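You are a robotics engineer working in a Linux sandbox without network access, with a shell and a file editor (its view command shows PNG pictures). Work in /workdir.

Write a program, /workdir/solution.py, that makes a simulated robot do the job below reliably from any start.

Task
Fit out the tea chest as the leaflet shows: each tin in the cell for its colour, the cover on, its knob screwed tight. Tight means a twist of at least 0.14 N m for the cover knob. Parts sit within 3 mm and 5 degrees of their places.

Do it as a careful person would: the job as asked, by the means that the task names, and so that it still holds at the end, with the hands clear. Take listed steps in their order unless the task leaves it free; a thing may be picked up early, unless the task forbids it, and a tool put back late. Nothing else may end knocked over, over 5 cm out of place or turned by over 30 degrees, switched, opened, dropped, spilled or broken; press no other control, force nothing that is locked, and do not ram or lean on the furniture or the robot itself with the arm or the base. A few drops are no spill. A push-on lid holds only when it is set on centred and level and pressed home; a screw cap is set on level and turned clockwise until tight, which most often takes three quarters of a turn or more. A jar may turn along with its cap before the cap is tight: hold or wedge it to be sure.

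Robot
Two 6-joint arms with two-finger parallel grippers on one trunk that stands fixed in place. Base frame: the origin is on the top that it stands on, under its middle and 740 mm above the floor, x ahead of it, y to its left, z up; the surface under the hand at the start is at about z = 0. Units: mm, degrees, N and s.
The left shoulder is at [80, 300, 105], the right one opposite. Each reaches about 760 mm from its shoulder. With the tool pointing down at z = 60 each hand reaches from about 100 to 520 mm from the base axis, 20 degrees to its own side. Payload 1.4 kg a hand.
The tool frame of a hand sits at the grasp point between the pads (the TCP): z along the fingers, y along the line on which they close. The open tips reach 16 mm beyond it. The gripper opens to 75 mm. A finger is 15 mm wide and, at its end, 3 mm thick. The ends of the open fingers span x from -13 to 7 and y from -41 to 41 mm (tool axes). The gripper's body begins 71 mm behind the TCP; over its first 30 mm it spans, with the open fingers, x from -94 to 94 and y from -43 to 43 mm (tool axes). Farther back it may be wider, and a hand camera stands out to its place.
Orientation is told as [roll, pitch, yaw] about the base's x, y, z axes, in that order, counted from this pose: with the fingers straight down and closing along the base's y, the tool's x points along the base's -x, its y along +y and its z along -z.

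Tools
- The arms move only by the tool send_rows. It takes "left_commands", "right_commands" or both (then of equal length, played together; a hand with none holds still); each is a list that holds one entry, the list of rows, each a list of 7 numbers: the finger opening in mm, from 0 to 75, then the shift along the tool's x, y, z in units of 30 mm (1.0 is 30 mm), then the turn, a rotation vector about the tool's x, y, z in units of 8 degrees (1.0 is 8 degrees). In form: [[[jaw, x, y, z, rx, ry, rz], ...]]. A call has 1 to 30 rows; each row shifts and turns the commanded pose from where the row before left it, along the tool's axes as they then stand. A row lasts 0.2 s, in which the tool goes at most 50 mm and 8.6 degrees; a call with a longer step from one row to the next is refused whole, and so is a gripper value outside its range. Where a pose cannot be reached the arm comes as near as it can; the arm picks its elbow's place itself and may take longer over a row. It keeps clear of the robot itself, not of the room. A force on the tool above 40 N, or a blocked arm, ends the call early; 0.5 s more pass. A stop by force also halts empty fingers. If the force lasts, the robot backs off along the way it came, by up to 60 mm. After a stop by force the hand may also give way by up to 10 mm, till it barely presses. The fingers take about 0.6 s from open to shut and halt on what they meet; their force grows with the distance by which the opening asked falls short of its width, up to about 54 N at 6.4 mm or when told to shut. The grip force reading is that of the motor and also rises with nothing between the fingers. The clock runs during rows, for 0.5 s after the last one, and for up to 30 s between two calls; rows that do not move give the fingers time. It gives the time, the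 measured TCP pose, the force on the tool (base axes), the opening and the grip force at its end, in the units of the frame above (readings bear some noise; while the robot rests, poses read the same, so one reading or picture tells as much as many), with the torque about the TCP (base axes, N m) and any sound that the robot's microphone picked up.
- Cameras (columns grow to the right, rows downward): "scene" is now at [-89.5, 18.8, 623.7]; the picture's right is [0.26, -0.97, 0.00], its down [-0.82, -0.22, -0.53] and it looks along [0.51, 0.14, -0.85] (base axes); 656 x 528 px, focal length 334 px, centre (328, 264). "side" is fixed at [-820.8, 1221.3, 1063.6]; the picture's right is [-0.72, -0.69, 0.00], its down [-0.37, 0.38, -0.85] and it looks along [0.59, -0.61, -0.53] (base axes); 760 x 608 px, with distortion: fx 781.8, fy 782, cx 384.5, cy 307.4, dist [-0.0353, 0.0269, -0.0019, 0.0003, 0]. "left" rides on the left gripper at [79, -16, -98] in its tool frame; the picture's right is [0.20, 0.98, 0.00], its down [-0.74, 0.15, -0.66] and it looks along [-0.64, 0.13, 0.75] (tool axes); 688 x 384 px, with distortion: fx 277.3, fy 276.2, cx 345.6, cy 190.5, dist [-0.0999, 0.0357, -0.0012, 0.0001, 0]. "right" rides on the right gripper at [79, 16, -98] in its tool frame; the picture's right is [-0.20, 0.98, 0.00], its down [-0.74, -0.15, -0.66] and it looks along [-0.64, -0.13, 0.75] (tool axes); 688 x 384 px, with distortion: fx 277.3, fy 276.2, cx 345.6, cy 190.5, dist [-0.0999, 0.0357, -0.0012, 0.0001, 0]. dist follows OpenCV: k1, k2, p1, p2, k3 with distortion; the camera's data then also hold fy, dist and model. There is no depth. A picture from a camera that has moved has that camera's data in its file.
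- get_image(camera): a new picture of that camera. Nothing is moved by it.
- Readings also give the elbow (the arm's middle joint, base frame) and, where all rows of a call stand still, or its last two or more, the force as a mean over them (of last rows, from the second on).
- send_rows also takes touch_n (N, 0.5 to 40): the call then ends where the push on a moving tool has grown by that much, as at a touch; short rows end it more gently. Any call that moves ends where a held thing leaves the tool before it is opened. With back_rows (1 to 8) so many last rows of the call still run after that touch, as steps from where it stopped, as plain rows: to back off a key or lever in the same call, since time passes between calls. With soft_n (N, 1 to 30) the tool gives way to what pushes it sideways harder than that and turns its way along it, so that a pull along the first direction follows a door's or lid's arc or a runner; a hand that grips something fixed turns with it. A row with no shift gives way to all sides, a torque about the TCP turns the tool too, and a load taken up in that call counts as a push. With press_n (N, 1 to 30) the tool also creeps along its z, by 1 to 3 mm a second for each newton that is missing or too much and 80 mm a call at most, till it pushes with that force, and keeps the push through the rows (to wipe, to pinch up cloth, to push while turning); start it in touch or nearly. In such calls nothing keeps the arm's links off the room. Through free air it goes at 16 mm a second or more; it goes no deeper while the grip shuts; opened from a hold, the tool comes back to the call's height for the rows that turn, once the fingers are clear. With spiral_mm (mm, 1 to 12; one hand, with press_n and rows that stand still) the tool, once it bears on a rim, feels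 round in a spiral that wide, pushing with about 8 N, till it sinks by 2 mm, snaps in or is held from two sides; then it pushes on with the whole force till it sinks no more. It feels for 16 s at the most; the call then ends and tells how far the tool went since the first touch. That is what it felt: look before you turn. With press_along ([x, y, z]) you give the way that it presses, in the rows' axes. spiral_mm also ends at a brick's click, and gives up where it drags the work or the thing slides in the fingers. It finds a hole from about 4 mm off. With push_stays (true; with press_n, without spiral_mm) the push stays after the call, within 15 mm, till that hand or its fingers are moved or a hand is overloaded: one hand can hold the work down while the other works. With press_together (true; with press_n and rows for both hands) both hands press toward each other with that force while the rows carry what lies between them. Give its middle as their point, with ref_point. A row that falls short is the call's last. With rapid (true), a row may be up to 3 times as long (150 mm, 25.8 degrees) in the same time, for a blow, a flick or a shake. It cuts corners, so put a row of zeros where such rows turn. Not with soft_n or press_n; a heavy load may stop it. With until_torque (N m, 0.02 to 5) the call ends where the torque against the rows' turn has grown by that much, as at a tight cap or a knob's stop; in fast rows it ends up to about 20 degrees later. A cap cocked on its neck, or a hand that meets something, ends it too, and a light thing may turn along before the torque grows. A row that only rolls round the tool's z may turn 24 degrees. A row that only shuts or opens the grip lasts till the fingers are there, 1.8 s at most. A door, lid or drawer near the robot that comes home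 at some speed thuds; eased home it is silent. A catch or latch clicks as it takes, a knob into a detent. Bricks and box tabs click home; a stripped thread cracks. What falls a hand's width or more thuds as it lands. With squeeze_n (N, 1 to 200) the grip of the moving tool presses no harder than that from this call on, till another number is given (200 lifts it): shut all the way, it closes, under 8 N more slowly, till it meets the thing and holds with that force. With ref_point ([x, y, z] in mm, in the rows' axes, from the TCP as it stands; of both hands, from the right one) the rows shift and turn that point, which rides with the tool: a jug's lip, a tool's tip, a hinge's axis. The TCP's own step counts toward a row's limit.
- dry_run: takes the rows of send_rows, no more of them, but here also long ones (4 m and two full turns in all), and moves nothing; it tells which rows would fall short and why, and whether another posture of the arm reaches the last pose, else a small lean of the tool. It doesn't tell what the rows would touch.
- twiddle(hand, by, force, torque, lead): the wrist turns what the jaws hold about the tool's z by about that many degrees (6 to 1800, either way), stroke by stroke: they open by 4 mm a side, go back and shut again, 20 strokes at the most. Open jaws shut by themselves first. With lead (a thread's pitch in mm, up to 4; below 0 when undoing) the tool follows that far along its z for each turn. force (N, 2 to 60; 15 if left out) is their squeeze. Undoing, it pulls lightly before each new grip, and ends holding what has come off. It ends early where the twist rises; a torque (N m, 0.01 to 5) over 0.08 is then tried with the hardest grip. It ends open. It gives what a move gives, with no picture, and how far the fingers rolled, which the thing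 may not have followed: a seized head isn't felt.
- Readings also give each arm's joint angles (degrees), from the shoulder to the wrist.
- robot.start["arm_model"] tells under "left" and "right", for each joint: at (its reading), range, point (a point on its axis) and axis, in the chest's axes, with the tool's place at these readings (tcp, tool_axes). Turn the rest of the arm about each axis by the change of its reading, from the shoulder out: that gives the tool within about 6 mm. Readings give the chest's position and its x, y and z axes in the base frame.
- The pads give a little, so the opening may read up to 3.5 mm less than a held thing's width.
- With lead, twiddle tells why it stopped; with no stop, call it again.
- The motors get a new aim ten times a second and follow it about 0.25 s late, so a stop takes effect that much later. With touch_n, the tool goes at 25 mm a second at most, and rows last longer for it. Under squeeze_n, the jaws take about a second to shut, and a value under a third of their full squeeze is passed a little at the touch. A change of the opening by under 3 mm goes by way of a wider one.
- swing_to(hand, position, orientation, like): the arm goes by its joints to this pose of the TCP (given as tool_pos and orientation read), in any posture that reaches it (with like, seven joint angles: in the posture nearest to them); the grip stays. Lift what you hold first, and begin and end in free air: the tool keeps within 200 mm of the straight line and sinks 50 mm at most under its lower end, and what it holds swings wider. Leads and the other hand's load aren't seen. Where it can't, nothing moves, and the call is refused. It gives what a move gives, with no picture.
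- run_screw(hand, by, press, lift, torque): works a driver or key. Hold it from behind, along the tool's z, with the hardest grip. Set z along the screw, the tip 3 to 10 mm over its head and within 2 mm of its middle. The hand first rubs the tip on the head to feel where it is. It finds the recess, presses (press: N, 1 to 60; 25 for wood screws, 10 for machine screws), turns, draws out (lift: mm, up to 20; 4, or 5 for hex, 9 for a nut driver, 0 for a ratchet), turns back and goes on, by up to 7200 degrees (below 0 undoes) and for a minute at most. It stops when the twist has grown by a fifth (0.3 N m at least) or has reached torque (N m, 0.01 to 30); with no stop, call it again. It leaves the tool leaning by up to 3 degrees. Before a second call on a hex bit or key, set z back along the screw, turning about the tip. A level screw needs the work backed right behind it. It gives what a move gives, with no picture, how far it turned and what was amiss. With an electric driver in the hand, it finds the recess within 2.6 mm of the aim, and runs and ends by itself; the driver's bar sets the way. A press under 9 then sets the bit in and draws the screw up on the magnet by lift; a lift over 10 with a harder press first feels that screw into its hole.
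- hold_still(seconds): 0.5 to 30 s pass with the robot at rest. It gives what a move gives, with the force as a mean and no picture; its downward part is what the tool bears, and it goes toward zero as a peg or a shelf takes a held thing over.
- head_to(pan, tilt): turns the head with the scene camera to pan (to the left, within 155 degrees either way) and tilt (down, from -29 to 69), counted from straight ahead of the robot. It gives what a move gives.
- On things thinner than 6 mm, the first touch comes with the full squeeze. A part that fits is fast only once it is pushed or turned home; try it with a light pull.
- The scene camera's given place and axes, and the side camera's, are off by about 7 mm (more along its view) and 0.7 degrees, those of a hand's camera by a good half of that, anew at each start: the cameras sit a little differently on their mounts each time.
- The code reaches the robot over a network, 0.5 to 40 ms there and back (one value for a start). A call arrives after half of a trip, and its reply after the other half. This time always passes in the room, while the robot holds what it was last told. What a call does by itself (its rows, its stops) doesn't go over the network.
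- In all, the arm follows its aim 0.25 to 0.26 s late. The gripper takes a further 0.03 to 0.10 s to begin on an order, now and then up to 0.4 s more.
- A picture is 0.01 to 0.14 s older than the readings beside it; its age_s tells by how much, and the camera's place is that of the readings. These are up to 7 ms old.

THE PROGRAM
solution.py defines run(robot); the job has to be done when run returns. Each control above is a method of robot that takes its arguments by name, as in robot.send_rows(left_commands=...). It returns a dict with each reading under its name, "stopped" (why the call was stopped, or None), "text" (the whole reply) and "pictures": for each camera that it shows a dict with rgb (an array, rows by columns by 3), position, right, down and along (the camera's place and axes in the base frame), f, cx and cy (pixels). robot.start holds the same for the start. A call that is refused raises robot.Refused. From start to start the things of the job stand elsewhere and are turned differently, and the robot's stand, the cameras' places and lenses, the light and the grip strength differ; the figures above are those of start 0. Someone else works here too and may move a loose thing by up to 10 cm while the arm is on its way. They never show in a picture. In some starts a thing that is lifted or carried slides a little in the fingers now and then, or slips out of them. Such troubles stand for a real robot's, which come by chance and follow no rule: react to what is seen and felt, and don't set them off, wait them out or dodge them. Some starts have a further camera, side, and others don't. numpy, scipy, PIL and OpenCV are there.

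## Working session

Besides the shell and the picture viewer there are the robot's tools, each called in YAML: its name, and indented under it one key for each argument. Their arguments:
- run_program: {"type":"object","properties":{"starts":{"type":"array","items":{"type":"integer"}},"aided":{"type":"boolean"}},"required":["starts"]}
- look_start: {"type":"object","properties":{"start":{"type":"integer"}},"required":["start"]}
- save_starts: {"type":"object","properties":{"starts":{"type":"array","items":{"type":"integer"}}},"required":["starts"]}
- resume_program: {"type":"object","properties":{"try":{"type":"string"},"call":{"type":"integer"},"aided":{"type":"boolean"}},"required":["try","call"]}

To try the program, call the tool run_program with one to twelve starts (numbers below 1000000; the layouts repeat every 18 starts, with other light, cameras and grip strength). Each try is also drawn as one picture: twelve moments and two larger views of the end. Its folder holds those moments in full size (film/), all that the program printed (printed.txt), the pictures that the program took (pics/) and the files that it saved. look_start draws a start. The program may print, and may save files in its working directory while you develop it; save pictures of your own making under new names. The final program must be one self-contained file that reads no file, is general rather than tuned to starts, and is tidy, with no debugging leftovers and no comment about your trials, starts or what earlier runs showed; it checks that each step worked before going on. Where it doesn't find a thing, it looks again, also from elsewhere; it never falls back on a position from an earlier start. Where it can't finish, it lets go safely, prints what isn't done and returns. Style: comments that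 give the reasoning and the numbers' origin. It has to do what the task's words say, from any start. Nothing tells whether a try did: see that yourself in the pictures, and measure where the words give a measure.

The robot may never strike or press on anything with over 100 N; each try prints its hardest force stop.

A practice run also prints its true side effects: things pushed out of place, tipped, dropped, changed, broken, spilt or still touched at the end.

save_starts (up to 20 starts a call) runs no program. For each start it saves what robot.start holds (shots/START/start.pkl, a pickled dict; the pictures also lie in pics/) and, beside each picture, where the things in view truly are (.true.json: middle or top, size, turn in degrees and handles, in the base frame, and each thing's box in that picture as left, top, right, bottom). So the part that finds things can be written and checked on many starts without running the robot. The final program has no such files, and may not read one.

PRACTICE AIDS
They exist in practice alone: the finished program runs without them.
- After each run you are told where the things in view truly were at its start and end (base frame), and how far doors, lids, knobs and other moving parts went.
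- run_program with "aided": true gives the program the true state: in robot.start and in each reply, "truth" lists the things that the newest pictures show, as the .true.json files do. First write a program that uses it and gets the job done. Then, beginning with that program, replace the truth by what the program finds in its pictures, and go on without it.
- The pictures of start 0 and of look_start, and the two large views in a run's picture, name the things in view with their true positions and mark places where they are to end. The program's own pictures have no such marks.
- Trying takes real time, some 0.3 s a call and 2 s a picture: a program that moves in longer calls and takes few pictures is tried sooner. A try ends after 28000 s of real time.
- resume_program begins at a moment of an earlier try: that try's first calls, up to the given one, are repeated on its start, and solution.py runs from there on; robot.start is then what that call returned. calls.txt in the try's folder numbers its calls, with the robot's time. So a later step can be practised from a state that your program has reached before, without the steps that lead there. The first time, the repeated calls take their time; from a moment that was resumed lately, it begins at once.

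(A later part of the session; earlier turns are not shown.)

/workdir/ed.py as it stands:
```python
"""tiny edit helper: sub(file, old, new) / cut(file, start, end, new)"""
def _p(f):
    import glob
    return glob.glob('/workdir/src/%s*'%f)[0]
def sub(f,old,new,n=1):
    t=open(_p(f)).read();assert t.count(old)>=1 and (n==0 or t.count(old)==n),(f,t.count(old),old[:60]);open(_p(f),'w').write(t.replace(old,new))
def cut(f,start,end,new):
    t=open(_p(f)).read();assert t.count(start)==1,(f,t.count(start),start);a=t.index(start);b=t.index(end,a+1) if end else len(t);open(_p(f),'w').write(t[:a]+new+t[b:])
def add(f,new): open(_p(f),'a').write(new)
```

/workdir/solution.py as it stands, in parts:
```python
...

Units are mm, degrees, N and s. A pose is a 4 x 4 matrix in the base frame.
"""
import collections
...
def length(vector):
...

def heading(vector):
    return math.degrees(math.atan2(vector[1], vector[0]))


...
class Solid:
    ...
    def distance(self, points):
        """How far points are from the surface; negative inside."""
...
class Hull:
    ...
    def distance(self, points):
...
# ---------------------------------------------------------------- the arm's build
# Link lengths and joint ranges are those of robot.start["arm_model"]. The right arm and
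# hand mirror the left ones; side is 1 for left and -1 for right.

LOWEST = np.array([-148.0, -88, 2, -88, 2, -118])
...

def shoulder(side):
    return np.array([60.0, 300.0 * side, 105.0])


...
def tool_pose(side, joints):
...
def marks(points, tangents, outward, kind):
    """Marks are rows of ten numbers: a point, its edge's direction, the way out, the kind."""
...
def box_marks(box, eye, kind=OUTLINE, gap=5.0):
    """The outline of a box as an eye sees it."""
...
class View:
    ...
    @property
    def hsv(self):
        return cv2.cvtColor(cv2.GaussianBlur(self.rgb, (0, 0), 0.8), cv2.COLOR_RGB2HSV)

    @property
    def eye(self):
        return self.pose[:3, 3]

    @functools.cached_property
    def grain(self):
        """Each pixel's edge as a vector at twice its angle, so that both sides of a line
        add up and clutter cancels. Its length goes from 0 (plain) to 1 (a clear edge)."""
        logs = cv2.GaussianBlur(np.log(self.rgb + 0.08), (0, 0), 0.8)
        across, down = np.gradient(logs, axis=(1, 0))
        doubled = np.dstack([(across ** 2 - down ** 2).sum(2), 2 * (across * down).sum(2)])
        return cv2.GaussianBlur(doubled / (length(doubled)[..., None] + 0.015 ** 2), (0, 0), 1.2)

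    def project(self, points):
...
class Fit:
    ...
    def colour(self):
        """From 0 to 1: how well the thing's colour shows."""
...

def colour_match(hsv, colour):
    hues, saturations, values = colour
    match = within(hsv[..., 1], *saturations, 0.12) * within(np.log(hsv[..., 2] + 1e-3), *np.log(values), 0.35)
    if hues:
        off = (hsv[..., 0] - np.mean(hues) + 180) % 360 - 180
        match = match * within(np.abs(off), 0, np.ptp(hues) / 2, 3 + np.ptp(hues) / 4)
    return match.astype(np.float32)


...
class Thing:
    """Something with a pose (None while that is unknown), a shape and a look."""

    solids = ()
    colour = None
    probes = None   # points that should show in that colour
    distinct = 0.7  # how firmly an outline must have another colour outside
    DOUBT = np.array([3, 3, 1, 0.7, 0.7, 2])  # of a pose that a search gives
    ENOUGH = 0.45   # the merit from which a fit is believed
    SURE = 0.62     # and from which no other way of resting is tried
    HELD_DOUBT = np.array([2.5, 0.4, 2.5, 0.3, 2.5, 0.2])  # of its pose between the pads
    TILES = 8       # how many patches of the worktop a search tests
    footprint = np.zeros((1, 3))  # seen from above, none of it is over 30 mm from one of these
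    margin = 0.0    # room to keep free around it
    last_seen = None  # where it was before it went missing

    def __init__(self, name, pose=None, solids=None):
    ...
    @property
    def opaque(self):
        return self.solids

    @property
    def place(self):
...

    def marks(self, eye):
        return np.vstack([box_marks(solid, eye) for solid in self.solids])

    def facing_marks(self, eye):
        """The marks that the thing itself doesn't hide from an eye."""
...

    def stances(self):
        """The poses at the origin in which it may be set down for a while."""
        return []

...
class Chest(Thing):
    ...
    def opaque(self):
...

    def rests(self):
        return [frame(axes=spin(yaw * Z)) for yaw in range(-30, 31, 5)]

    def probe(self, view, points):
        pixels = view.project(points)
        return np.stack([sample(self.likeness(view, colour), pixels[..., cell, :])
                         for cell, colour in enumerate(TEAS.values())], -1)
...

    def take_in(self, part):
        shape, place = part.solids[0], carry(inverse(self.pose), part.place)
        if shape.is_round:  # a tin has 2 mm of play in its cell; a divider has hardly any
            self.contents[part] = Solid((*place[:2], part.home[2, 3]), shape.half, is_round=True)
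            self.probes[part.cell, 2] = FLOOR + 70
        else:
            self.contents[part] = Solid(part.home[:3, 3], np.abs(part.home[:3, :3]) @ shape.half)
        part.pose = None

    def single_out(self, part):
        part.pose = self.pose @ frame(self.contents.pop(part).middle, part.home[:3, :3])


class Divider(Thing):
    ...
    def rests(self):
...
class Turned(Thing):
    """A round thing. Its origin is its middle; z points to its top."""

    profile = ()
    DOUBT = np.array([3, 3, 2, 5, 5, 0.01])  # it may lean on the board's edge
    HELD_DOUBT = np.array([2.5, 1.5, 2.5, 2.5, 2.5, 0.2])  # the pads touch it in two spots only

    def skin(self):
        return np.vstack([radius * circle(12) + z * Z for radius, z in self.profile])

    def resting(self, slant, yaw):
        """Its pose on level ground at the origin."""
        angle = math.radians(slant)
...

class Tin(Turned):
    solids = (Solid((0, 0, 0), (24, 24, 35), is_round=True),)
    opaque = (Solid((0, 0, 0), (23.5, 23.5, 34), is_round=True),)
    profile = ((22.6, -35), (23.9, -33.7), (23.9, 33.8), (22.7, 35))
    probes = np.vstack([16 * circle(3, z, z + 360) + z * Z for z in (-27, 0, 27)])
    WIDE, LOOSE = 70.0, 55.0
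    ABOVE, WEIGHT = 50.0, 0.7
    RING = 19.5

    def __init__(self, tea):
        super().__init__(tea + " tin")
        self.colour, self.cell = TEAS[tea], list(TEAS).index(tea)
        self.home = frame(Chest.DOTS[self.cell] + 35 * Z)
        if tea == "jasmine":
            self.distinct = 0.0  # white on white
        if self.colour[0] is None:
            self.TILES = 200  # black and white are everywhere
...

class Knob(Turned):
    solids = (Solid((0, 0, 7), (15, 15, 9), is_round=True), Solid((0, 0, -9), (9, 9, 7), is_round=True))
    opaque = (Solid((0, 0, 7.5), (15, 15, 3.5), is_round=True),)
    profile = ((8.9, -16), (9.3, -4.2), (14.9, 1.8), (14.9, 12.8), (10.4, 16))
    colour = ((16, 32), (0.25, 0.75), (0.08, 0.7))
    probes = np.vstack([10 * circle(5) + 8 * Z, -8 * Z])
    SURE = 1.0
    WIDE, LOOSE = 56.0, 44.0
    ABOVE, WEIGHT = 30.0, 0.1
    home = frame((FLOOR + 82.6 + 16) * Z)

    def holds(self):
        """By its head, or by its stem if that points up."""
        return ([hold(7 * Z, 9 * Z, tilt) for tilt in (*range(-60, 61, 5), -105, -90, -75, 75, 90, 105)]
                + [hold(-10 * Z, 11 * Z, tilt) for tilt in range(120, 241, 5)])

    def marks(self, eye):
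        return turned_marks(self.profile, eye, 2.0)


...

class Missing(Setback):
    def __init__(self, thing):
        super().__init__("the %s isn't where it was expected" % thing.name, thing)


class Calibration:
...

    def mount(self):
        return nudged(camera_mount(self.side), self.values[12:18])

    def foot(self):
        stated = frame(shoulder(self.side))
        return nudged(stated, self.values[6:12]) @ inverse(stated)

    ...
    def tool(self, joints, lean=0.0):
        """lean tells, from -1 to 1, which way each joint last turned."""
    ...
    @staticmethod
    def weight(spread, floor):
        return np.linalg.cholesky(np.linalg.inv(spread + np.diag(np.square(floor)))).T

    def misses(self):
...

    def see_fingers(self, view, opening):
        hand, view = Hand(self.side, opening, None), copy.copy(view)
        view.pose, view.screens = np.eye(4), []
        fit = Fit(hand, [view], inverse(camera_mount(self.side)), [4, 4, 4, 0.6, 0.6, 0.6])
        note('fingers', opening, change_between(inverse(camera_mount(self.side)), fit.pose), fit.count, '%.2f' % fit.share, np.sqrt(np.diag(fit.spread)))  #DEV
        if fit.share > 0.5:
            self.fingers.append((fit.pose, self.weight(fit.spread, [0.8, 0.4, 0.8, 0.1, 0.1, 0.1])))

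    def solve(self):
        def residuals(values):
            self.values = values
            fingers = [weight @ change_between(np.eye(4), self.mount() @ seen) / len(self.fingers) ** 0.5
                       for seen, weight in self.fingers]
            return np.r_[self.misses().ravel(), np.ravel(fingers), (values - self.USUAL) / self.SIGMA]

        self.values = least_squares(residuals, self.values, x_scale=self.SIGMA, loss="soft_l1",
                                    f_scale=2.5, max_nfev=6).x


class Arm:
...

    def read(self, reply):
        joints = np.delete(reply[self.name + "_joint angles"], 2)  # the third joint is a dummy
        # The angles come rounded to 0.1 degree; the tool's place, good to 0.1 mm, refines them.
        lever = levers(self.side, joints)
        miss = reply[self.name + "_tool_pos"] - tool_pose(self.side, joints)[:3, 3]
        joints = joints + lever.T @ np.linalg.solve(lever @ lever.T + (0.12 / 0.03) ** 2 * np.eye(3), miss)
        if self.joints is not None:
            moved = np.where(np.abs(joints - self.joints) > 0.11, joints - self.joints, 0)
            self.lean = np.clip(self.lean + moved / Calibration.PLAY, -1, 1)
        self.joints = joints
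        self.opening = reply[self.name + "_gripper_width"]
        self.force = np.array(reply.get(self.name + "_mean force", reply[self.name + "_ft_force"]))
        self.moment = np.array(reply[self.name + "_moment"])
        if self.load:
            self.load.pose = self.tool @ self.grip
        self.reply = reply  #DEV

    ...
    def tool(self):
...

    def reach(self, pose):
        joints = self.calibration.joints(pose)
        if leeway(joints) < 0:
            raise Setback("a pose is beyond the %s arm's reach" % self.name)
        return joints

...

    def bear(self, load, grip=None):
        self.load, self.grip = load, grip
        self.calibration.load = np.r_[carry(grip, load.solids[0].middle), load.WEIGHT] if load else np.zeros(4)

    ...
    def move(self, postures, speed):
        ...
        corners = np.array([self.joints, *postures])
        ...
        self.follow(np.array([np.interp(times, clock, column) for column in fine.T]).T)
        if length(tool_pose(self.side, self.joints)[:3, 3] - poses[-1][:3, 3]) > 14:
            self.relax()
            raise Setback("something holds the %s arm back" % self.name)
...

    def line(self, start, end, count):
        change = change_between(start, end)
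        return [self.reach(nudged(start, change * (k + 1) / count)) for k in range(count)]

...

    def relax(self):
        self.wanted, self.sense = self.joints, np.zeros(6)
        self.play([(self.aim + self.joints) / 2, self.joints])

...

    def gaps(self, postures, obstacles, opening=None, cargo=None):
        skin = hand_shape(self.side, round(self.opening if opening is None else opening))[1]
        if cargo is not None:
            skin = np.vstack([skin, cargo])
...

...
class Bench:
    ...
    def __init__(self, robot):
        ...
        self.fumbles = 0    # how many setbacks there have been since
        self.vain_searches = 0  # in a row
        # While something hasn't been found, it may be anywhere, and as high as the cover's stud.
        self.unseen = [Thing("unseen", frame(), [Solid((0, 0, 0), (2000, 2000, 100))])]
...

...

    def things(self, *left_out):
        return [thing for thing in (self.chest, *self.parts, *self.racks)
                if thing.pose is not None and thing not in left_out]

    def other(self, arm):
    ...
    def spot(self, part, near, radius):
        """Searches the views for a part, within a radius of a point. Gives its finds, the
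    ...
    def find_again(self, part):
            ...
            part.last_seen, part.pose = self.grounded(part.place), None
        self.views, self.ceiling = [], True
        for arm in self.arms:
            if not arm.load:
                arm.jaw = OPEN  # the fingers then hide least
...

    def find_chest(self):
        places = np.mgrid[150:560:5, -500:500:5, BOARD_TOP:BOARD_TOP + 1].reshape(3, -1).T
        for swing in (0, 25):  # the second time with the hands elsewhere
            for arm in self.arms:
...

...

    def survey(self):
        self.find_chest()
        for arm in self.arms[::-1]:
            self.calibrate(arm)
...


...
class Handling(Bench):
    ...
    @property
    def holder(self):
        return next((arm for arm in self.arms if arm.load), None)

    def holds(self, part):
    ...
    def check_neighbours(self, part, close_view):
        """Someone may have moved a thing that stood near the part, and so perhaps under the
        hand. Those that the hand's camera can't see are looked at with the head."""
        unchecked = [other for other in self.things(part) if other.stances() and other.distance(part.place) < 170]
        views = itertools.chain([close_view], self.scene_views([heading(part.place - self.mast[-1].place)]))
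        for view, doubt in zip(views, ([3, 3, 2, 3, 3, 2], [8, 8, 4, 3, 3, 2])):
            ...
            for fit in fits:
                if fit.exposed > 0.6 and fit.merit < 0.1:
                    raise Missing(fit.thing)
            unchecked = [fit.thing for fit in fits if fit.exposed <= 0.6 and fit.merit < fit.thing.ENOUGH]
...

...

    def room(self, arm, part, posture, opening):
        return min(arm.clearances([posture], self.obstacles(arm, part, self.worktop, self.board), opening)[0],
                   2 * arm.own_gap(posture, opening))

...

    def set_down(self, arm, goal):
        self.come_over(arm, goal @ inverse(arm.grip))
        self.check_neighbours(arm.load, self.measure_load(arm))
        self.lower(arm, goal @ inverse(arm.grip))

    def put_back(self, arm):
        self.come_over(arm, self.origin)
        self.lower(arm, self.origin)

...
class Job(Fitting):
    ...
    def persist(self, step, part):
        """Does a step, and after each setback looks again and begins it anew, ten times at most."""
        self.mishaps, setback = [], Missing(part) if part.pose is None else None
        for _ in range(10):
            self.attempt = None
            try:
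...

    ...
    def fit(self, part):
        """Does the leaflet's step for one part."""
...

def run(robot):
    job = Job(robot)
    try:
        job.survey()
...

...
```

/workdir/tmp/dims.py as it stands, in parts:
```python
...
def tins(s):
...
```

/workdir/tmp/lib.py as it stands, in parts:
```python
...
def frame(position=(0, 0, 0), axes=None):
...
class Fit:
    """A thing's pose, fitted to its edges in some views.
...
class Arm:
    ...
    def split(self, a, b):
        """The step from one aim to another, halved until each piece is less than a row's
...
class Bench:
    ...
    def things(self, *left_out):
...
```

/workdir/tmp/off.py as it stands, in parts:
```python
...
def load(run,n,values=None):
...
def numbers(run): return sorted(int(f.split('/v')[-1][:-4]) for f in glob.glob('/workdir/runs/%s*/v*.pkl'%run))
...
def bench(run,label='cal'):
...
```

```bash
cd /workdir && cat src/30_vision.py
```

```text
# ---------------------------------------------------------------- measuring in pictures

# What a mark of a model looks like in a picture.
OUTLINE, DARK_INSIDE, LIGHT_INSIDE, CREASE, LIGHT_LINE, DARK_LINE, ANY_LINE = range(7)


def marks(points, tangents, outward, kind):
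    """Marks are rows of ten numbers: a point, its edge's direction, the way out, the kind."""
    rows = np.empty((len(points), 10))
    rows[:, :3], rows[:, 3:6], rows[:, 6:9], rows[:, 9] = points, tangents, outward, kind
    return rows


def line_marks(a, b, outward, kind, gap=5.0):
    a, b = np.array(a, float), np.array(b, float)
    count = max(2, int(length(b - a) / gap))
    return marks(a + np.outer((np.arange(count) + 0.5) / count, b - a), unit(b - a), outward, kind)


def ring_marks(middle, radius, kind, count):
    spokes = circle(count)
    return marks(middle + radius * spokes, spokes[:, [1, 0, 2]] * [-1, 1, 0], spokes, kind)


def box_marks(box, eye, kind=OUTLINE, gap=5.0):
    """The outline of a box as an eye sees it."""
    eye = eye - box.middle
    rows = [np.empty((0, 10))]
    for along, one, other in ((X, Y, Z), (Y, Z, X), (Z, X, Y)):
        for a, b in itertools.product((one, -one), (other, -other)):
            sees_a, sees_b = (eye @ n > abs(box.half @ n) for n in (a, b))
            if sees_a != sees_b:
                middle, reach = box.middle + (a + b) * box.half, along * box.half
                rows.append(line_marks(middle - reach, middle + reach, a + b, kind, gap))
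    return np.vstack(rows)


def turned_marks(profile, eye, gap):
    """The outline of a turned shape, whose profile lists (radius, z) from foot to top."""
    corners = np.array([(0, profile[0][1]), *profile, (0, profile[-1][1])], float)
    normals = unit(np.diff(corners, axis=0)[:, ::-1] * [1, -1]) + [1e-9, 0]
    # Each face of the profile is in view up to this angle on either side of the eye.
    cosines = corners[:-1, 0] - normals[:, 1] / normals[:, 0] * (eye[2] - corners[:-1, 1])
    spreads = np.degrees(np.arccos(np.clip(cosines / (length(eye[:2]) + 1e-9), -1, 1)))
    rows = []
    for ends in (heading(eye) + spreads, heading(eye) - spreads):
        for face, (radius, z) in enumerate(profile, 1):
            arc = ends[face - 1:face + 1]
            spokes = circle(round(math.radians(np.ptp(arc)) * radius / gap), *arc)
            out, up = normals[face - 1] + normals[face]
            rows.append(marks(radius * spokes + z * Z, spokes[:, [1, 0, 2]] * [-1, 1, 0],
                              out * spokes + up * Z, OUTLINE))
            if 0 < spreads[face] < 180 and corners[face + 1, 1] - z > gap:
                spoke = circle(1, ends[face], ends[face])[0]
                a, b = corners[face:face + 2] @ [spoke, Z]
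                rows.append(line_marks(a, b, normals[face] @ [spoke, Z], OUTLINE, gap))
    rows = np.vstack(rows)
    # A mark with more of the shape before or behind it is no outline.
    rays = rows[:, :3] + np.linspace(-30, 30, 21)[:, None, None] * unit(rows[:, :3] - eye)
    radii = np.interp(rays[..., 2], corners[1:-1, 1], corners[1:-1, 0], 0, 0)
    return rows[(length(rays[..., :2]) > radii - 0.3).all(0)]


def sample(image, pixels):
    """An image's values at pixel places of any array shape."""
    flat = np.clip(pixels, -1e4, 1e4).astype(np.float32).reshape(-1, 2)
    count = len(flat)
    grid = np.resize(flat, (count // 1024 + 1, 1024, 2))  # remap wants a picture-like map
    values = cv2.remap(image, grid, None, cv2.INTER_LINEAR, borderMode=cv2.BORDER_REPLICATE)
    return values.reshape(-1, *image.shape[2:])[:count].reshape(pixels.shape[:-1] + image.shape[2:])


class View:
    """A picture with its lens and the best known pose of its camera."""

    def __init__(self, picture, pose=None):
        self.pose = self.stated_pose(picture) if pose is None else pose
        self.focal = np.array([picture["f"], picture.get("fy", picture["f"])])
        self.centre = np.array([picture["cx"], picture["cy"]]) - 0.5  # to pixel middles
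        self.lens = np.array(picture.get("dist", np.zeros(5)), float)
        self.size = np.array(picture["rgb"].shape[1::-1])
        self.raw = np.array(picture["rgb"], np.uint8)  # dozens of views are kept, so as bytes
        self.gains = self.white_balance()
        self.matches = {}
        self.screens = []  # the robot's own parts, which may stand in the way

    @staticmethod
    def stated_pose(picture):
        axes = np.array([picture["right"], picture["down"], picture["along"]], float).T
        return frame(picture["position"], spin(spin_of(axes)))

    def white_balance(self):
        """Gains that take out the colour cast. The board and the worktop are grey and white, and
        they make up most of the brighter half of what is seen of the work area."""
        rgb = self.raw.astype(np.float32)
        ground = np.mgrid[60:560:12, -560:620:12, 0:1].reshape(3, -1).T
        seen = sample(rgb, self.project(ground[self.shows(ground)]))
        if len(seen) < 30:
            seen = rgb[::8, ::8].reshape(-1, 3)
        seen = seen[seen.min(1) >= np.percentile(seen.min(1), 60)]
        return 0.65 / np.maximum(np.median(seen, 0), 25)

    @property
    def rgb(self):
        return cv2.transform(self.raw.astype(np.float32), np.diag(self.gains))

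    @property
    def hsv(self):
        return cv2.cvtColor(cv2.GaussianBlur(self.rgb, (0, 0), 0.8), cv2.COLOR_RGB2HSV)

    @property
    def eye(self):
        return self.pose[:3, 3]

    def grain(self):
        """Each pixel's edge as a vector at twice its angle, so that both sides of a line
        add up and clutter cancels. Its length goes from 0 (plain) to 1 (a clear edge)."""
        logs = cv2.GaussianBlur(np.log(self.rgb + 0.08), (0, 0), 0.8)
        across, down = np.gradient(logs, axis=(1, 0))
        doubled = np.dstack([(across ** 2 - down ** 2).sum(2), 2 * (across * down).sum(2)])
        return cv2.GaussianBlur(doubled / (length(doubled)[..., None] + 0.015 ** 2), (0, 0), 1.2)

    def project(self, points):
        local = (np.asarray(points, float) - self.eye) @ self.pose[:3, :3]
        depth = np.maximum(local[..., 2], 1e-3)
        x, y = np.clip(local[..., 0] / depth, -9, 9), np.clip(local[..., 1] / depth, -9, 9)
        k1, k2, p1, p2, k3 = self.lens
        square = np.minimum(x * x + y * y, 3)  # the lens formula folds back outside the picture
        gain = 1 + square * (k1 + square * (k2 + square * k3))
        return self.centre + self.focal * np.stack(
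            [x * gain + 2 * p1 * x * y + p2 * (square + 2 * x * x),
             y * gain + p1 * (square + 2 * y * y) + 2 * p2 * x * y], -1)

    def on_level(self, pixels, height):
        """Where the rays through pixels meet a level plane (far away if they never do)."""
        plain = (np.asarray(pixels, float).reshape(-1, 1, 2) - self.centre) / self.focal
        plain = cv2.undistortPoints(plain, np.eye(3), self.lens).reshape(-1, 2)
        rays = np.c_[plain, np.ones(len(plain))] @ self.pose[:3, :3].T
        return self.eye + rays * ((height - self.eye[2]) / np.minimum(rays[:, 2], -1e-3))[:, None]

    def shows(self, points, others=(), grow=2.0):
        """Which points lie in the picture and behind none of the other things."""
        pixels = self.project(points)
        seen = ((pixels > 4) & (pixels < self.size - 5)).all(-1)
        for other in others:
            seen &= ~other.hides(self.eye, points, grow)
        return seen

    def unscreened(self):
        """For every eighth pixel, whether it sees past the robot to the worktop."""
        pixels = np.mgrid[:self.size[0]:8, :self.size[1]:8].T
        seen = self.shows(self.on_level(pixels, 30), self.screens, 0)
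        return seen.reshape(pixels.shape[:2]).astype(np.float32)

    def sharpness(self, points):
        """The pixels to a mm at points near the worktop; 0 where they are out of sight."""
        pixels = self.project(points)
        border = np.clip(np.minimum(pixels, self.size - pixels).min(-1) / 30, 0, 1)
        return (self.focal[0] / length(points - self.eye) * border
                * sample(self.unscreened, pixels / 8))


class Trace:
    """A thing's marks in one view, with the picture's profile across each of them."""

    STEP = 0.5  # px between the samples of a profile

    def __init__(self, view, thing, pose, others, reach):
        rows = thing.facing_marks(carry(inverse(pose), view.eye))
        seen = view.shows(carry(pose, rows[:, :3]), [*others, *view.screens])
        rows, self.exposed = rows[seen], seen.sum() / max(len(seen), 1)
        self.points, self.kinds = rows[:, :3], rows[:, 9].astype(int)

        def drift(ways):
            return (view.project(carry(pose, self.points + 0.01 * ways)) - self.pixels) / 0.01

        self.pixels = view.project(carry(pose, self.points))
        normals = unit(drift(rows[:, 3:6])[:, ::-1] * [1, -1])
        self.normals = normals * np.sign((normals * drift(rows[:, 6:9])).sum(1) + 1e-9)[:, None]
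        # How many pixels each mark moves outward for each mm and degree of the pose.
        ways = [X, Y, Z] + [np.radians(np.cross(axis, self.points)) for axis in (X, Y, Z)]
        self.slopes = np.stack([(drift(way) * self.normals).sum(1) for way in ways], 1)
        self.offsets = np.arange(-round(reach) - 4, round(reach) + 4.1, self.STEP)
        self.rate(view, thing)

    def rate(self, view, thing):
        """Scores each place on each profile from 0 to 1 for how well it fits the mark's kind."""
        places = self.pixels[:, None] + self.offsets[:, None] * self.normals[:, None]
        aside = self.normals[:, None, ::-1] * [1, -1]
        colours = sample(view.rgb, np.array([places - aside, places, places + aside])).mean(0)
        # A camera blurs light, not grey values, so edges are placed with gamma 2.2 undone.
        edge = length(gaussian_filter1d(colours ** 2.2, 1.6, 1, order=1))
        logs = np.log(colours + 0.08)
        step = gaussian_filter1d(logs, 1.6, 1, order=1) / self.STEP
        bend = gaussian_filter1d(logs - logs.mean(1, keepdims=True), 2.2, 1, order=2) / self.STEP ** 2
        like = sample(thing.likeness(view), places)
        inside, outside = np.roll(like, 5, 1), np.roll(like, -5, 1)
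        slant = 0.5 * length(step)  # the shoulder of a step is no line
        strengths = np.array([length(step) * (0.3 + 0.7 * inside) * (1 - thing.distinct * outside),
                              1.7 * step.mean(2), -1.7 * step.mean(2), length(step),
                              -1.7 * bend.mean(2) - slant, 1.7 * bend.mean(2) - slant,
                              length(bend) - slant])
        each = np.arange(len(self.kinds))
        self.strength = np.maximum(strengths[self.kinds, each], 0)
        self.strength[:, :6] = self.strength[:, -6:] = 0
        # A change of 3 % a pixel is about three times the cameras' grain.
        self.score = self.strength ** 2 / (self.strength ** 2 + 0.03 ** 2)
        self.sharp = np.where((self.kinds < LIGHT_LINE)[:, None], edge, length(bend))
        self.rising = np.tanh(8 * step.mean(2)) * (self.kinds < LIGHT_LINE)[:, None]

    def support(self, changes, slack):
        """The summed score of the marks for each of many changes of the pose."""
        score = self.score * np.sqrt(self.strength / (maximum_filter1d(self.strength, 9, 1) + 1e-6))
        score = gaussian_filter1d(maximum_filter1d(score, 1 + 2 * int(slack), 1), slack, 1)
        at = np.rint((changes @ self.slopes.T - self.offsets[0]) / self.STEP).astype(int)
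        return score[np.arange(len(score)), np.clip(at, 0, len(self.offsets) - 1)].sum(1)

    def peaks(self, width):
        """For each mark: the offset of its best edge nearby, its score, and its sense."""
        each = np.arange(len(self.kinds))
        at = (self.strength * np.exp(-0.5 * (self.offsets / width) ** 2)).argmax(1)
        score, rising = self.score[each, at], self.rising[each, at]
        around = np.clip(at, 4, len(self.offsets) - 5)[:, None] + np.arange(-3, 4)
        at = around[each, self.sharp[each[:, None], around].argmax(1)]
        low, top, high = (self.sharp[each, at + k] for k in (-1, 0, 1))
        between = np.clip((high - low) / (2 * np.maximum(2 * top - low - high, 1e-9)), -0.5, 0.5)
        return self.offsets[at] + between * self.STEP, score, rising


class Fit:
    """A thing's pose, fitted to its edges in some views.

    doubt: how far off the first guess may be (one sigma, in the thing's own axes).
    Afterwards, spread is the covariance of the pose, exposed tells which part of the marks
    is in view, count how many were found where the pose puts them, and share which part of
    those in view that is. lines tells how many marks on printed lines were found beyond
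    half of them; that is what tells a tin's top from its foot.
    """

    NOISE = 0.5  # px; thrice the scatter of a mark, as neighbouring marks err together

    def __init__(self, thing, views, guess, doubt, others=()):
        self.thing, self.views, self.others = thing, views, others
        self.guess, self.doubt = guess, np.array(doubt, float)
        self.pose = guess
        self.count = self.share = self.lines = self.exposed = 0
        self.spread = np.diag(self.doubt ** 2)
        for scale in (1.0, 0.3):
            self.search(scale)
        for width in (2.0, 1.5, 1.2):
            self.polish(width)
        sketch(self)  #DEV

    def traces(self, reach):
        traces = [Trace(view, self.thing, self.pose, self.others, reach) for view in self.views]
        return [trace for trace in traces if len(trace.kinds)]

    def search(self, scale):
        """Tries many poses at once and closes in on the best, so stray edges don't mislead."""
        slopes = [trace.slopes for trace in self.traces(1)]
        if not slopes:
            return
        slopes = np.vstack(slopes)
        traces = self.traces(np.clip(2.5 * scale * length(slopes * self.doubt).max(), 3, 45))
        so_far = change_between(self.guess, self.pose)
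        dice = np.random.default_rng(0)
        changes = dice.normal(size=(2500, 6)) * self.doubt * scale * 1.2
        for _ in range(6):
            slack = np.clip((changes @ slopes.T).std(0).mean() / 2.5, 1, 6)
            worth = sum(trace.support(changes, slack) for trace in traces)
            worth -= 0.004 * len(slopes) * (((so_far + changes) / self.doubt) ** 2).sum(1)
            best = changes[np.argsort(-worth)[:25]]
            scatter = dice.normal(size=(700, 25)) @ (best - best.mean(0)) / 5
            changes = np.vstack([best, best[dice.integers(10, size=700)] + 0.7 * scatter])
        self.pose = nudged(self.pose, best[0])

    def polish(self, width):
        """Robust least squares. A seventh unknown takes up how far light bleeds into dark."""
        traces = self.traces(4)
        if not traces:
            return
        offsets, scores, rising = np.hstack([trace.peaks(width) for trace in traces])
        slopes = np.c_[np.vstack([trace.slopes for trace in traces]), rising]
        firmness = 1 / np.r_[self.doubt, 0.15] ** 2
        so_far = np.r_[change_between(self.guess, self.pose), 0]
        change = np.zeros(7)
        for _ in range(6):
            misses = offsets - slopes @ change
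            weights = scores / (1 + (misses / (0.7 * width)) ** 2) ** 2 / self.NOISE ** 2
            spread = np.linalg.inv(slopes.T * weights @ slopes + np.diag(firmness))
            change = spread @ (slopes.T @ (weights * offsets) - firmness * so_far)
        self.pose, self.spread = nudged(self.pose, change), spread[:6, :6]
        found = (np.abs(misses) < 1.2) & (scores > 0.4)
        self.count, self.share = int(found.sum()), float(found.mean())
        self.lines = (found - 0.5) @ (np.hstack([trace.kinds for trace in traces]) == ANY_LINE)
        self.exposed = max(trace.exposed for trace in traces)

    def colour(self):
        """From 0 to 1: how well the thing's colour shows."""
        probes = carry(self.pose, self.thing.probes)
        likes = np.hstack([self.thing.probe(view, probes)[view.shows(probes, [*self.others, *view.screens])]
                           for view in self.views])
        return min(1, likes.mean() / 0.7) if len(likes) else 0.7

    @property
    def shape(self):
        """From 0 to 1: how well its edges show."""
        return self.share * min(1, self.exposed / 0.4)

    @property
    def merit(self):
        return self.shape * self.colour


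def promise(thing, view, points):
    """How much there is of both a thing's colour and of edges about some points."""
    blur = min(20, 14 * view.focal[0] / np.median(length(points - view.eye)))
    return sample(np.sqrt(cv2.blur(length(view.grain), (int(3.5 * blur),) * 2).clip(0, 0.2))
                  * cv2.GaussianBlur(thing.likeness(view), (0, 0), blur / 3), view.project(points))


def resemblance(thing, view, rest, places):
    """How well a thing's edges and colour match a view, for places that lie close together."""
    pose = frame(places.mean(0)) @ rest
    rows = thing.facing_marks(carry(inverse(pose), view.eye))
    rows = rows[::1 + len(rows) // 60]
    x, y = unit(view.project(carry(pose, rows[:, :3] + 0.1 * rows[:, 3:6]))
                - view.project(carry(pose, rows[:, :3]))).T
    grain = sample(view.grain, view.project(places[:, None] + carry(rest, rows[:, :3])))
    return ((grain * np.c_[y * y - x * x, -2 * x * y]).sum((1, 2)) / max(len(rows), 1)
            * thing.probe(view, places[:, None] + carry(rest, thing.probes)).mean(1))


def guesses_for(thing, views, rests, places, others=()):
    """The likeliest few poses of a thing that rests at one of many places, clear of others.
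    Views count by their sharpness, and a place that few of them show counts for less."""
    middle = carry(rests[0], thing.probes).mean(0)
    for other in others:
        places = places[other.distance(places + middle) > 12]
    middles = places + middle
    weights = np.array([view.sharpness(middles) for view in views])
    hope = sum(weight * promise(thing, view, middles) for weight, view in zip(weights, views))
    hope = hope / (weights.sum(0) + 0.5)
    numbers = np.floor(places[:, :2] / 80) @ [1, 100]  # within a tile, the thing looks alike
    tiles = sorted((np.flatnonzero(numbers == number) for number in np.unique(numbers[hope > 0.01])),
                   key=lambda tile: -hope[tile].max())
    found = []
    for tile in tiles[:thing.TILES]:
        tile = tile[hope[tile] > 0.4 * hope[tile].max()]
        group, weight = places[tile], weights[:, tile]
        best = [k for k in np.argsort(-weight.sum(1))[:6] if weight[k].any()]
        # Views disagree by some millimetres, so a place also profits from its neighbours.
        gaps, neighbours = KDTree(group).query(group, range(1, min(len(group), 13) + 1))
        for rest in rests:
            worth = sum(weight[k] * (resemblance(thing, views[k], rest, group)[neighbours]
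                                     * np.exp(-(gaps / 10) ** 2)).max(1) for k in best)
            worth = worth / (weight[best].sum(0) + 0.5)
            found.append((worth.max(), frame(group[worth.argmax()]) @ rest))
    found.sort(key=lambda entry: -entry[0])
    poses = []
    for worth, pose in found:
        if len(poses) == 5 or worth < 0.5 * found[0][0] and poses:
            break
        if not (any(thing.is_near(pose, other, 15, 25) for other in poses)
                or any(thing.clashes(pose, other) for other in others)):
            poses.append(pose)
    return poses


def borne_out(thing, views, guess, doubt, others):
    """Fits a guess in each of its four best views. Gives their joint merit and the pose."""
    points = carry(guess, thing.probes)
    weights = np.array([(view.sharpness(points) * view.shows(points, others)).mean() for view in views])
    best = [k for k in np.argsort(-weights)[:4] if weights[k] > 0.1]
    fits = [Fit(thing, [views[k]], guess, doubt, others) for k in best]
    shapes = weights[best] * [fit.shape * (1 + 0.005 * fit.lines) for fit in fits]
    if not shapes.any():
        return 0.0, guess
    change = np.average([change_between(guess, fit.pose) for fit in fits], 0, shapes ** 3)
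    colour = np.mean(sorted(fit.colour for fit in fits)[-2:])  # in some views a glare bleaches it
    note('  borne', thing.name, guess[:3, 3].round(), round(angle_between(guess[:3, 2], Z)), np.array(best), weights[best], shapes / weights[best], np.array([fit.colour for fit in fits]), '-> %.2f' % (colour * shapes.sum() / (weights[best].sum() + 0.3)))  #DEV
    return colour * shapes.sum() / (weights[best].sum() + 0.3), nudged(guess, change)
```

```bash
cd /workdir/tmp && cat > q1.py <<'EOF'
from off import *
import glob
run='038_start91'
print([f.split('/')[-1] for f in sorted(glob.glob('/workdir/runs/%s/ck*'%run))])
job,n=bench(run,'recover')
g=job.tins[1]
for k in (280,303,326,350,384):
    v=load(run,min(numbers(run),key=lambda m:abs(m-k)))
    f=Fit(g,[v],g.pose,[8,8,4,3,3,2],job.things(g)); print(k,'there: share %.2f colour %.2f exposed %.2f'%(f.share,f.colour,f.exposed),f.lines)
    out=[]
    for d in ([-70,0],[0,-80],[-60,-60],[-100,-100],[20,-120],[0,-300]):
        f=Fit(g,[v],frame([*d,0])@g.pose,[8,8,4,3,3,2],job.things(g)); out.append('%.2f/%.2f'%(f.share,f.exposed))
    print('   away',out)
EOF
OMP_NUM_THREADS=1 python3 q1.py 2>&1 | grep -v "^\[.*\] [a-z]" | cut -c1-600; cat ../src/45_dev.py
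```

```text
['ck_157_cal.pk', 'ck_169_heldlongdivider.pk', 'ck_196_longdivider.pk', 'ck_208_heldshortdivider1.pk', 'ck_234_shortdivider1.pk', 'ck_246_heldshortdivider2.pk', 'ck_272_shortdivider2.pk', 'ck_281_recover.pk', 'ck_304_recover.pk', 'ck_327_recover.pk', 'ck_351_recover.pk', 'ck_385_recover.pk', 'ck_418_heldshortdivider3.pk', 'ck_446_shortdivider3.pk', 'ck_459_heldbreakfasttin.pk', 'ck_482_breakfasttin.pk', 'ck_495_heldgingertin.pk', 'ck_512_gingertin.pk', 'ck_524_heldlemontin.pk', 'ck_547_lemontin.pk', 'ck_559_heldminttin.pk', 'ck_581_minttin.pk', 'ck_593_heldjasminetin.pk', 'ck_622_heldjasmineti
280 there: share 0.77 colour 0.04 exposed 1.00 2.0
   away ['0.28/0.76', '0.28/1.00', '0.17/0.93', '0.05/1.00', '0.28/1.00', '0.27/1.00']
303 there: share 0.75 colour 0.05 exposed 1.00 0.0
   away ['0.26/0.77', '0.27/1.00', '0.16/0.95', '0.07/1.00', '0.19/1.00', '0.27/1.00']
326 there: share 0.73 colour 0.04 exposed 1.00 19.5
   away ['0.29/0.73', '0.43/0.65', '0.21/0.88', '0.07/1.00', '0.00/0.00', '0.00/0.00']
350 there: share 0.72 colour 0.03 exposed 1.00 16.0
   away ['0.32/0.72', '0.29/1.00', '0.16/0.96', '0.05/1.00', '0.21/1.00', '0.25/1.00']
384 there: share 0.78 colour 0.02 exposed 1.00 6.0
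   away ['0.26/0.79', '0.31/1.00', '0.19/0.95', '0.06/1.00', '0.19/1.00', '0.26/1.00']
import pickle, time, os, resource
cv2.setNumThreads(1)
np.set_printoptions(precision=2, suppress=True, linewidth=200)
DEV = dict(n=0, sketch=False, dir='.', clock=0, calls=0)


def watchdog(seconds):
    import threading, _thread
    for wait, act in ((seconds, _thread.interrupt_main), (seconds + 60, lambda: os._exit(1))):
        timer = threading.Timer(wait, act)
        timer.daemon = True
        timer.start()


def note(*a):
    with open(DEV['dir'] + '/log.txt', 'a') as f:
        print('[%d %.0f]' % (DEV['calls'], DEV['clock']), *a, file=f)


def drawn(fit, view, s=2):
    im = cv2.resize((np.clip(view.rgb[..., ::-1] * 1.2, 0, 1) ** .8 * 255).astype(np.uint8), None, fx=s, fy=s, interpolation=cv2.INTER_CUBIC)
    t = Trace(view, fit.thing, fit.pose, fit.others, 4)
    if len(t.kinds):
        o, sc, _ = t.peaks(1.2)
        for p, a, b in zip(t.pixels, o, sc):
            cv2.circle(im, tuple(int(v) for v in ((p + .5) * s - .5) * 16), 16, (0, 255, 0) if abs(a) < 1.2 and b > .4 else (0, 0, 255), -1, cv2.LINE_AA, 4)
    cv2.putText(im, '%s n%d %.2f' % (fit.thing.name, fit.count, fit.share), (5, im.shape[0] - 8), 0, .8, (0, 255, 255), 2)
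    return im


def sketch(fit):
    if DEV['sketch']:
        DEV['n'] += 1
        cv2.imwrite('%s/f%03d_%03d_%s.jpg' % (DEV['dir'], DEV['calls'], DEV['n'], fit.thing.name.replace(' ', '')), drawn(fit, fit.views[-1]), [cv2.IMWRITE_JPEG_QUALITY, 85])


PLAIN = ('stopped', 'text', 'clock', 'truth', 'pictures', 'chest position', 'chest axes', 'head pan, tilt', 'taken')


class Watched:
    def __init__(self, robot):
        self.robot, self.start, self.Refused = robot, robot.start, robot.Refused
        DEV['truth'] = robot.start.get('truth')
        DEV['t0'] = time.time()

    def __getattr__(self, name):
        def call(**kw):
            DEV['calls'] += 1
            try:
                reply = getattr(self.robot, name)(**kw)
            except self.Refused as e:
                note('REFUSED', name, e)
                raise
            DEV['truth'] = reply.get('truth') or DEV['truth']
            watch_truth(reply)
            DEV['clock'] = reply.get('clock', DEV['clock'])
            odd = {k: v for k, v in reply.items() if k not in PLAIN and not k.startswith(('left_', 'right_')) and 'allow a turn' not in k and k != 'stops so far'}
            if odd or reply['stopped']:
                note('REPLY', name, reply['stopped'], odd)
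            return reply
        return call


def heard(arm):
    with open('moves.txt', 'a') as f:
        print(DEV['calls'], arm.name[0], 'at', arm.tool[:3, 3].round(1), 'q', arm.joints.round(0), 'lag', arm.aim - arm.joints, 'F', arm.force.round(1), 'M', arm.moment, 'w', arm.opening, file=f)


def keep(arm, view, picture):
    pickle.dump(dict(picture={k: v for k, v in picture.items() if k != 'rgb'}, pose=view.pose, truth=DEV['truth'], arms=[(a.side, a.joints, a.opening, a.calibration.values) for a in DEV['job'].arms], **(dict(tool=arm.tool, side=arm.side, opening=arm.opening, joints=arm.joints, lean=arm.lean, values=arm.calibration.values) if arm else {})), open('v%03d.pkl' % DEV['calls'], 'wb'))


def truth(name):
    name = {'cover': 'chest cover', 'tea chest': 'tea chest'}.get(name, name.split()[0])
    return [(t['centre'], t['yaw'], t['tilt']) for t in DEV['truth'] or [] if name in t['name']]


def watch_truth(reply):
    for t in reply.get('truth') or []:
        if 'short' not in t['name']:
            last = DEV.setdefault('last', {}).get(t['name'])
            DEV['last'][t['name']] = t['centre']
            job = DEV.get('job')
            handled = [p.name.split()[0] for p in getattr(job, 'handled', []) + [a.load for a in getattr(job, 'arms', []) if a.load]]
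            if last is not None and length(np.subtract(last, t['centre'])) > 5 and {'chest cover': 'cover', 'cover knob': 'knob'}.get(t['name'], t['name'].split()[0]) not in handled:
                note('TRUTH moved', t['name'], last, t['centre'], t['yaw'], t['tilt'])
    for arm in getattr(DEV.get('job'), 'arms', []):
        if arm.load:
            DEV['job'].handled = [arm.load]


class Saver(pickle.Pickler):
    def persistent_id(self, obj):
        if isinstance(obj, Watched):
            return ('robot',)
        if isinstance(obj, View):
            return ('view',)
        if isinstance(obj, type) and globals().get(obj.__name__) is obj:
            return ('class', obj.__name__)


def checkpoint(job, label):
    with open('ck_%d_%s.pk' % (DEV['calls'], label.replace(' ', '')), 'wb') as f:
        Saver(f).dump((job, DEV['calls']))
    note('CHECKPOINT', label, 'real %.0f cpu %.0f mem %.0f' % (time.time() - DEV['t0'], time.process_time(), resource.getrusage(0).ru_maxrss / 1024))


def restored(robot, data):
    import io, base64, zlib

    class Loader(pickle.Unpickler):
        def persistent_load(self, key):
            return robot if key[0] == 'robot' else None if key[0] == 'view' else globals()[key[1]]
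    job, DEV['calls'] = Loader(io.BytesIO(zlib.decompress(base64.b64decode(data)) if isinstance(data, str) else data)).load()
    robot.start.setdefault('pictures', {}).setdefault('scene', dict(position=[-90, 0, 620]))
    fresh = globals().get('Job', Bench)(robot)
    job.__class__ = fresh.__class__
    for a, b in zip(*[[j, *j.arms, *j.parts, *[a.calibration for a in j.arms]] for j in (job, fresh)]):
        for k, v in b.__dict__.items():
            if k not in a.__dict__ or k in ('home', 'colour', 'solids'):
                a.__dict__[k] = v
    job.views = []
    for a in job.arms:
        if length(change_between(a.commanded, tool_pose(a.side, a.aim))) > 0.1:
            a.commanded = tool_pose(a.side, a.aim)
    DEV['job'] = job
    return job


SAVED = None


def drive(robot, steps):
    import traceback
    robot = Watched(robot)
    watchdog(4200)
    try:
        if SAVED:
            job = restored(robot, SAVED)
        else:
            job = DEV['job'] = Job(robot)
            job.survey()
            checkpoint(job, 'cal')
        steps(job)
    except (Exception, KeyboardInterrupt):
        note(traceback.format_exc()[-900:])
    note('END real %.0f cpu %.0f' % (time.time() - DEV['t0'], time.process_time()))
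```

```bash
cd /workdir && cat > tmp/x.py <<'EOF'
from ed import *
# --- false alarms
sub('70','''        hand. Those that the hand's camera can't see are looked at with the head."""
        unchecked = [other for other in self.things(part) if other.stances() and other.distance(part.place) < 170]
''','''        hand. Those that the hand's camera can't see are looked at with the head. A thing goes
        100 mm at most, and the fingers need 70 mm around the part."""
        unchecked = [other for other in self.things(part, *self.sought)
                     if other.stances() and other.distance(part.place) < 170]
''')
sub('70','''                if fit.exposed > 0.6 and fit.merit < 0.1:
''','''                if fit.exposed > 0.6 and fit.merit < 0.1 and fit.share < 0.6:  # neither its colour nor its edges
''')
sub('60','''        self.vain_searches = 0  # in a row
''','''        self.sought = []    # the things that have been looked for anew in the present step
        self.vain_searches = 0  # in a row
''')
sub('60','''        self.views, self.ceiling = [], True
        for arm''','''        self.views, self.ceiling = [], True
        self.sought.append(part)
        for arm''')
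sub('90','''        self.mishaps, setback = [], Missing(part) if part.pose is None else None
''','''        self.mishaps, self.sought = [], []
        setback = Missing(part) if part.pose is None else None
''')

# --- comments
sub('00','''Units are mm, degrees, N and s. A pose is a 4 x 4 matrix in the base frame.
''','''The arms read several degrees off, while a groove leaves 0.6 mm a side and a cell 2 mm. So:
- Each arm first calibrates itself by looking at the chest from many postures.
- Things are found by their colour and measured by fitting their models' edges to pictures.
  A held part and the chest are measured in one picture, so that what error is left cancels.
- The last millimetre is felt: the soft joints press lightly, and their readings tell
  whether a part has dropped in.
- Each step is checked. If it went wrong, a Setback is raised, what is in doubt is looked
  for again, and the step is planned anew.

Units are mm, degrees, N and s. A pose is a 4 x 4 matrix in the base frame. A change or a
doubt of a pose is six numbers, a shift and a turn in its own axes. Weights in costs and
merits only rank choices; their exact sizes matter little.
''')
sub('20','''# Link lengths and joint ranges are those of robot.start["arm_model"]. The right arm and
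# hand mirror the left ones; side is 1 for left and -1 for right.
''','''# Link lengths and joint ranges (less 2 degrees at each end) are those of robot.start["arm_model"].
# The right arm and hand mirror the left ones; side is 1 for left and -1 for right.
''')
sub('20','''def shoulder(side):
''','''def shoulder(side):
    """A point on the first joint's axis."""
''')
sub('10','''def heading(vector):
''','''def heading(vector):
    """The direction of a vector seen from above, counted from x toward y."""
''')
sub('30','''    def project(self, points):
''','''    def project(self, points):
        """The pixels at which points show, by OpenCV's lens model."""
''')
sub('40','''def colour_match(hsv, colour):
''','''def colour_match(hsv, colour):
    """From 0 to 1, how well pixels fit a colour. The borders are soft, as light and cameras vary."""
''')
sub('40','''    """Something with a pose (None while that is unknown), a shape and a look."""
''','''    """Something with a pose (None while that is unknown), a shape and a look.

    A part of the kit also has: home, its pose in the chest's axes when it is put in; holds,
    the tool's poses in its own axes by which it can be carried; LOOSE and WIDE, openings that
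    clear it by 3 to 7 and by 10 to 13 mm a side; ABOVE, the height over its home at which it
    is about 10 mm clear of what it goes into or over; and its WEIGHT.
    """
''')
sub('40','''    def opaque(self):
        return self.solids
''','''    def opaque(self):
        """The solids that hide what is behind them."""
        return self.solids
''')
sub('40','''    def marks(self, eye):
        return np.vstack([box_marks(solid, eye) for solid in self.solids])
''','''    def marks(self, eye):
        """Its edges and lines as they show to an eye, which is given in its own axes."""
        return np.vstack([box_marks(solid, eye) for solid in self.solids])
''')
sub('40','''    def stances(self):
        """The poses at the origin in which''','''    def rests(self):
        """The upright poses at the origin in which it is looked for."""
        return []

    def stances(self):
        """The poses at the origin in which''')
sub('40','''    def take_in(self, part):
''','''    def take_in(self, part):
        """Makes a part that has been put in a piece of the chest."""
''')
sub('40','''    def single_out(self, part):
''','''    def single_out(self, part):
        """Makes such a piece a thing of its own again."""
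''')
sub('40','''    profile = ()
''','''    profile = ()  # (radius, z) from foot to top
''')
sub('40','''class Tin(Turned):
''','''class Tin(Turned):
    """48 mm across and 70 mm high, in its tea's colour."""

''')
sub('40','''    RING = 19.5
''','''    RING = 19.5  # the radius of the line printed on its lid
''')
sub('40','''class Knob(Turned):
''','''class Knob(Turned):
    """A wooden head on a stem with the thread inside. Its home is on the cover's brass plate."""

''')
sub('40','''    SURE = 1.0
''','''    SURE = 1.0  # it looks much alike either way up, so all ways are tried
''')
sub('42','''@functools.cache
def hand_shape''','''# ---------------------------------------------------------------- the hand
# Sizes follow the gripper's description; what that leaves out is measured in pictures.


@functools.cache
def hand_shape''')
sub('50','''class Missing(Setback):
''','''class Missing(Setback):
    """A thing must be looked for again."""

''')
sub('50','''    def mount(self):
''','''    def mount(self):
        """The camera's true pose in the tool's axes."""
''')
sub('50','''    def foot(self):
''','''    def foot(self):
        """What carries the whole arm from its stated place to its true one."""
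''')
sub('50','''    def weight(spread, floor):
''','''    def weight(spread, floor):
        """The matrix that scales a miss to sigmas, given a fit's covariance and the least sigmas."""
''')
sub('50','''    def see_fingers(self, view, opening):
''','''    def see_fingers(self, view, opening):
        """Notes where a view shows the hand's own fingers, which tells how its camera sits."""
''')
sub('50','''    def solve(self):
''','''    def solve(self):
        """Fits the unknowns to all that has been noted. The loss is robust, as a sighting may be wrong."""
''')
sub('50','''    def read(self, reply):
''','''    def read(self, reply):
        """Takes in the readings of a reply."""
''')
sub('50','''    def reach(self, pose):
''','''    def reach(self, pose):
        """The posture for a pose of the tool."""
''')
sub('50','''    def bear(self, load, grip=None):
''','''    def bear(self, load, grip=None):
        """Notes what the hand holds from now on, if anything."""
''')
sub('50','''        if length(tool_pose(self.side, self.joints)[:3, 3] - poses[-1][:3, 3]) > 14:
''','''        # Friction alone leaves the tool up to about 10 mm short.
        if length(tool_pose(self.side, self.joints)[:3, 3] - poses[-1][:3, 3]) > 14:
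''')
sub('50','''    def line(self, start, end, count):
''','''    def line(self, start, end, count):
        """So many postures along the straight way from one pose to another."""
''')
sub('50','''    def relax(self):
''','''    def relax(self):
        """Aims at where the arm stands, so that it presses on nothing."""
''')
sub('50','''    def gaps(self, postures, obstacles, opening=None, cargo=None):
''','''    def gaps(self, postures, obstacles, opening=None, cargo=None):
        """The same for each obstacle by itself. The links count as ten balls, 96 mm across."""
''')
sub('60','''    def things(self, *left_out):
''','''    def things(self, *left_out):
        """The chest, parts and racks whose places are known."""
''')
sub('60','''    def find_chest(self):
''','''    def find_chest(self):
        """Finds the chest by the coloured dots on its floor, with the head's camera."""
''')
sub('60','''    def survey(self):
''','''    def survey(self):
        """Finds the chest, calibrates both arms on it, and then finds all the parts."""
''')
sub('70','''    def holder(self):
''','''    def holder(self):
        """The arm that holds a part, if one does."""
''')
sub('70','''    def room(self, arm, part, posture, opening):
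''','''    def room(self, arm, part, posture, opening):
        """How far a hand that is at a part stays from all else that stands about."""
''')
sub('70','''    def set_down(self, arm, goal):
''','''    def set_down(self, arm, goal):
        """Sets the load down at a free spot."""
''')
sub('70','''    def put_back(self, arm):
''','''    def put_back(self, arm):
        """Sets the load down where it was taken."""
''')
sub('90','''def run(robot):
''','''def run(robot):
    """Does the job, or as much of it as can be done, and says what is left."""
''')
EOF
PYTHONPATH=. python3 tmp/x.py && ./build.py final && python3 - <<'EOF'
import pickle,glob
d=pickle.load(open(sorted(glob.glob('/workdir/shots/*/start.pkl'))[0],'rb'))
m=d['arm_model']['left']
print([j['range'] for j in (m['joints'] if 'joints' in m else m.values()) if isinstance(j,dict)] if isinstance(m,dict) else m)
EOF
grep -nE "note\(|checkpoint|DEV|open\(|truth" solution.py; awk 'length>120' solution.py; wc solution.py; python3 -m pyflakes solution.py 2>&1 | head; python3 -c "import solution"
```

```text
[]
  2592  16106 129007 solution.py
python3.13: No module named pyflakes
```

```bash
cd /workdir && python3 - <<'EOF'
import pickle,glob,re
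d=pickle.load(open(sorted(glob.glob('/workdir/shots/*/start.pkl'))[0],'rb'))
print(re.findall(r"'range': (\[[^\]]*\])",str(d['arm_model']['left'])))
import ast,builtins
src=open('solution.py').read();t=ast.parse(src)
names=[n.name for n in ast.walk(t) if isinstance(n,(ast.FunctionDef,ast.ClassDef))]+[x.id for n in ast.walk(t) if isinstance(n,ast.Assign) for tt in n.targets for x in ast.walk(tt) if isinstance(x,ast.Name) and x.id.isupper()]
print('unused',[n for n in set(names) if len(re.findall(r'\b%s\b'%n,src))<=names.count(n) and not n.startswith('__')])
EOF
cp solution.py tmp/solution_039.py; rm -rf tmp/src_039; cp -r src tmp/src_039
```

```text
['[[-148.0, 173.0]']
unused ['RIM', 'CREASE', 'DARK_LINE', 'run']
```

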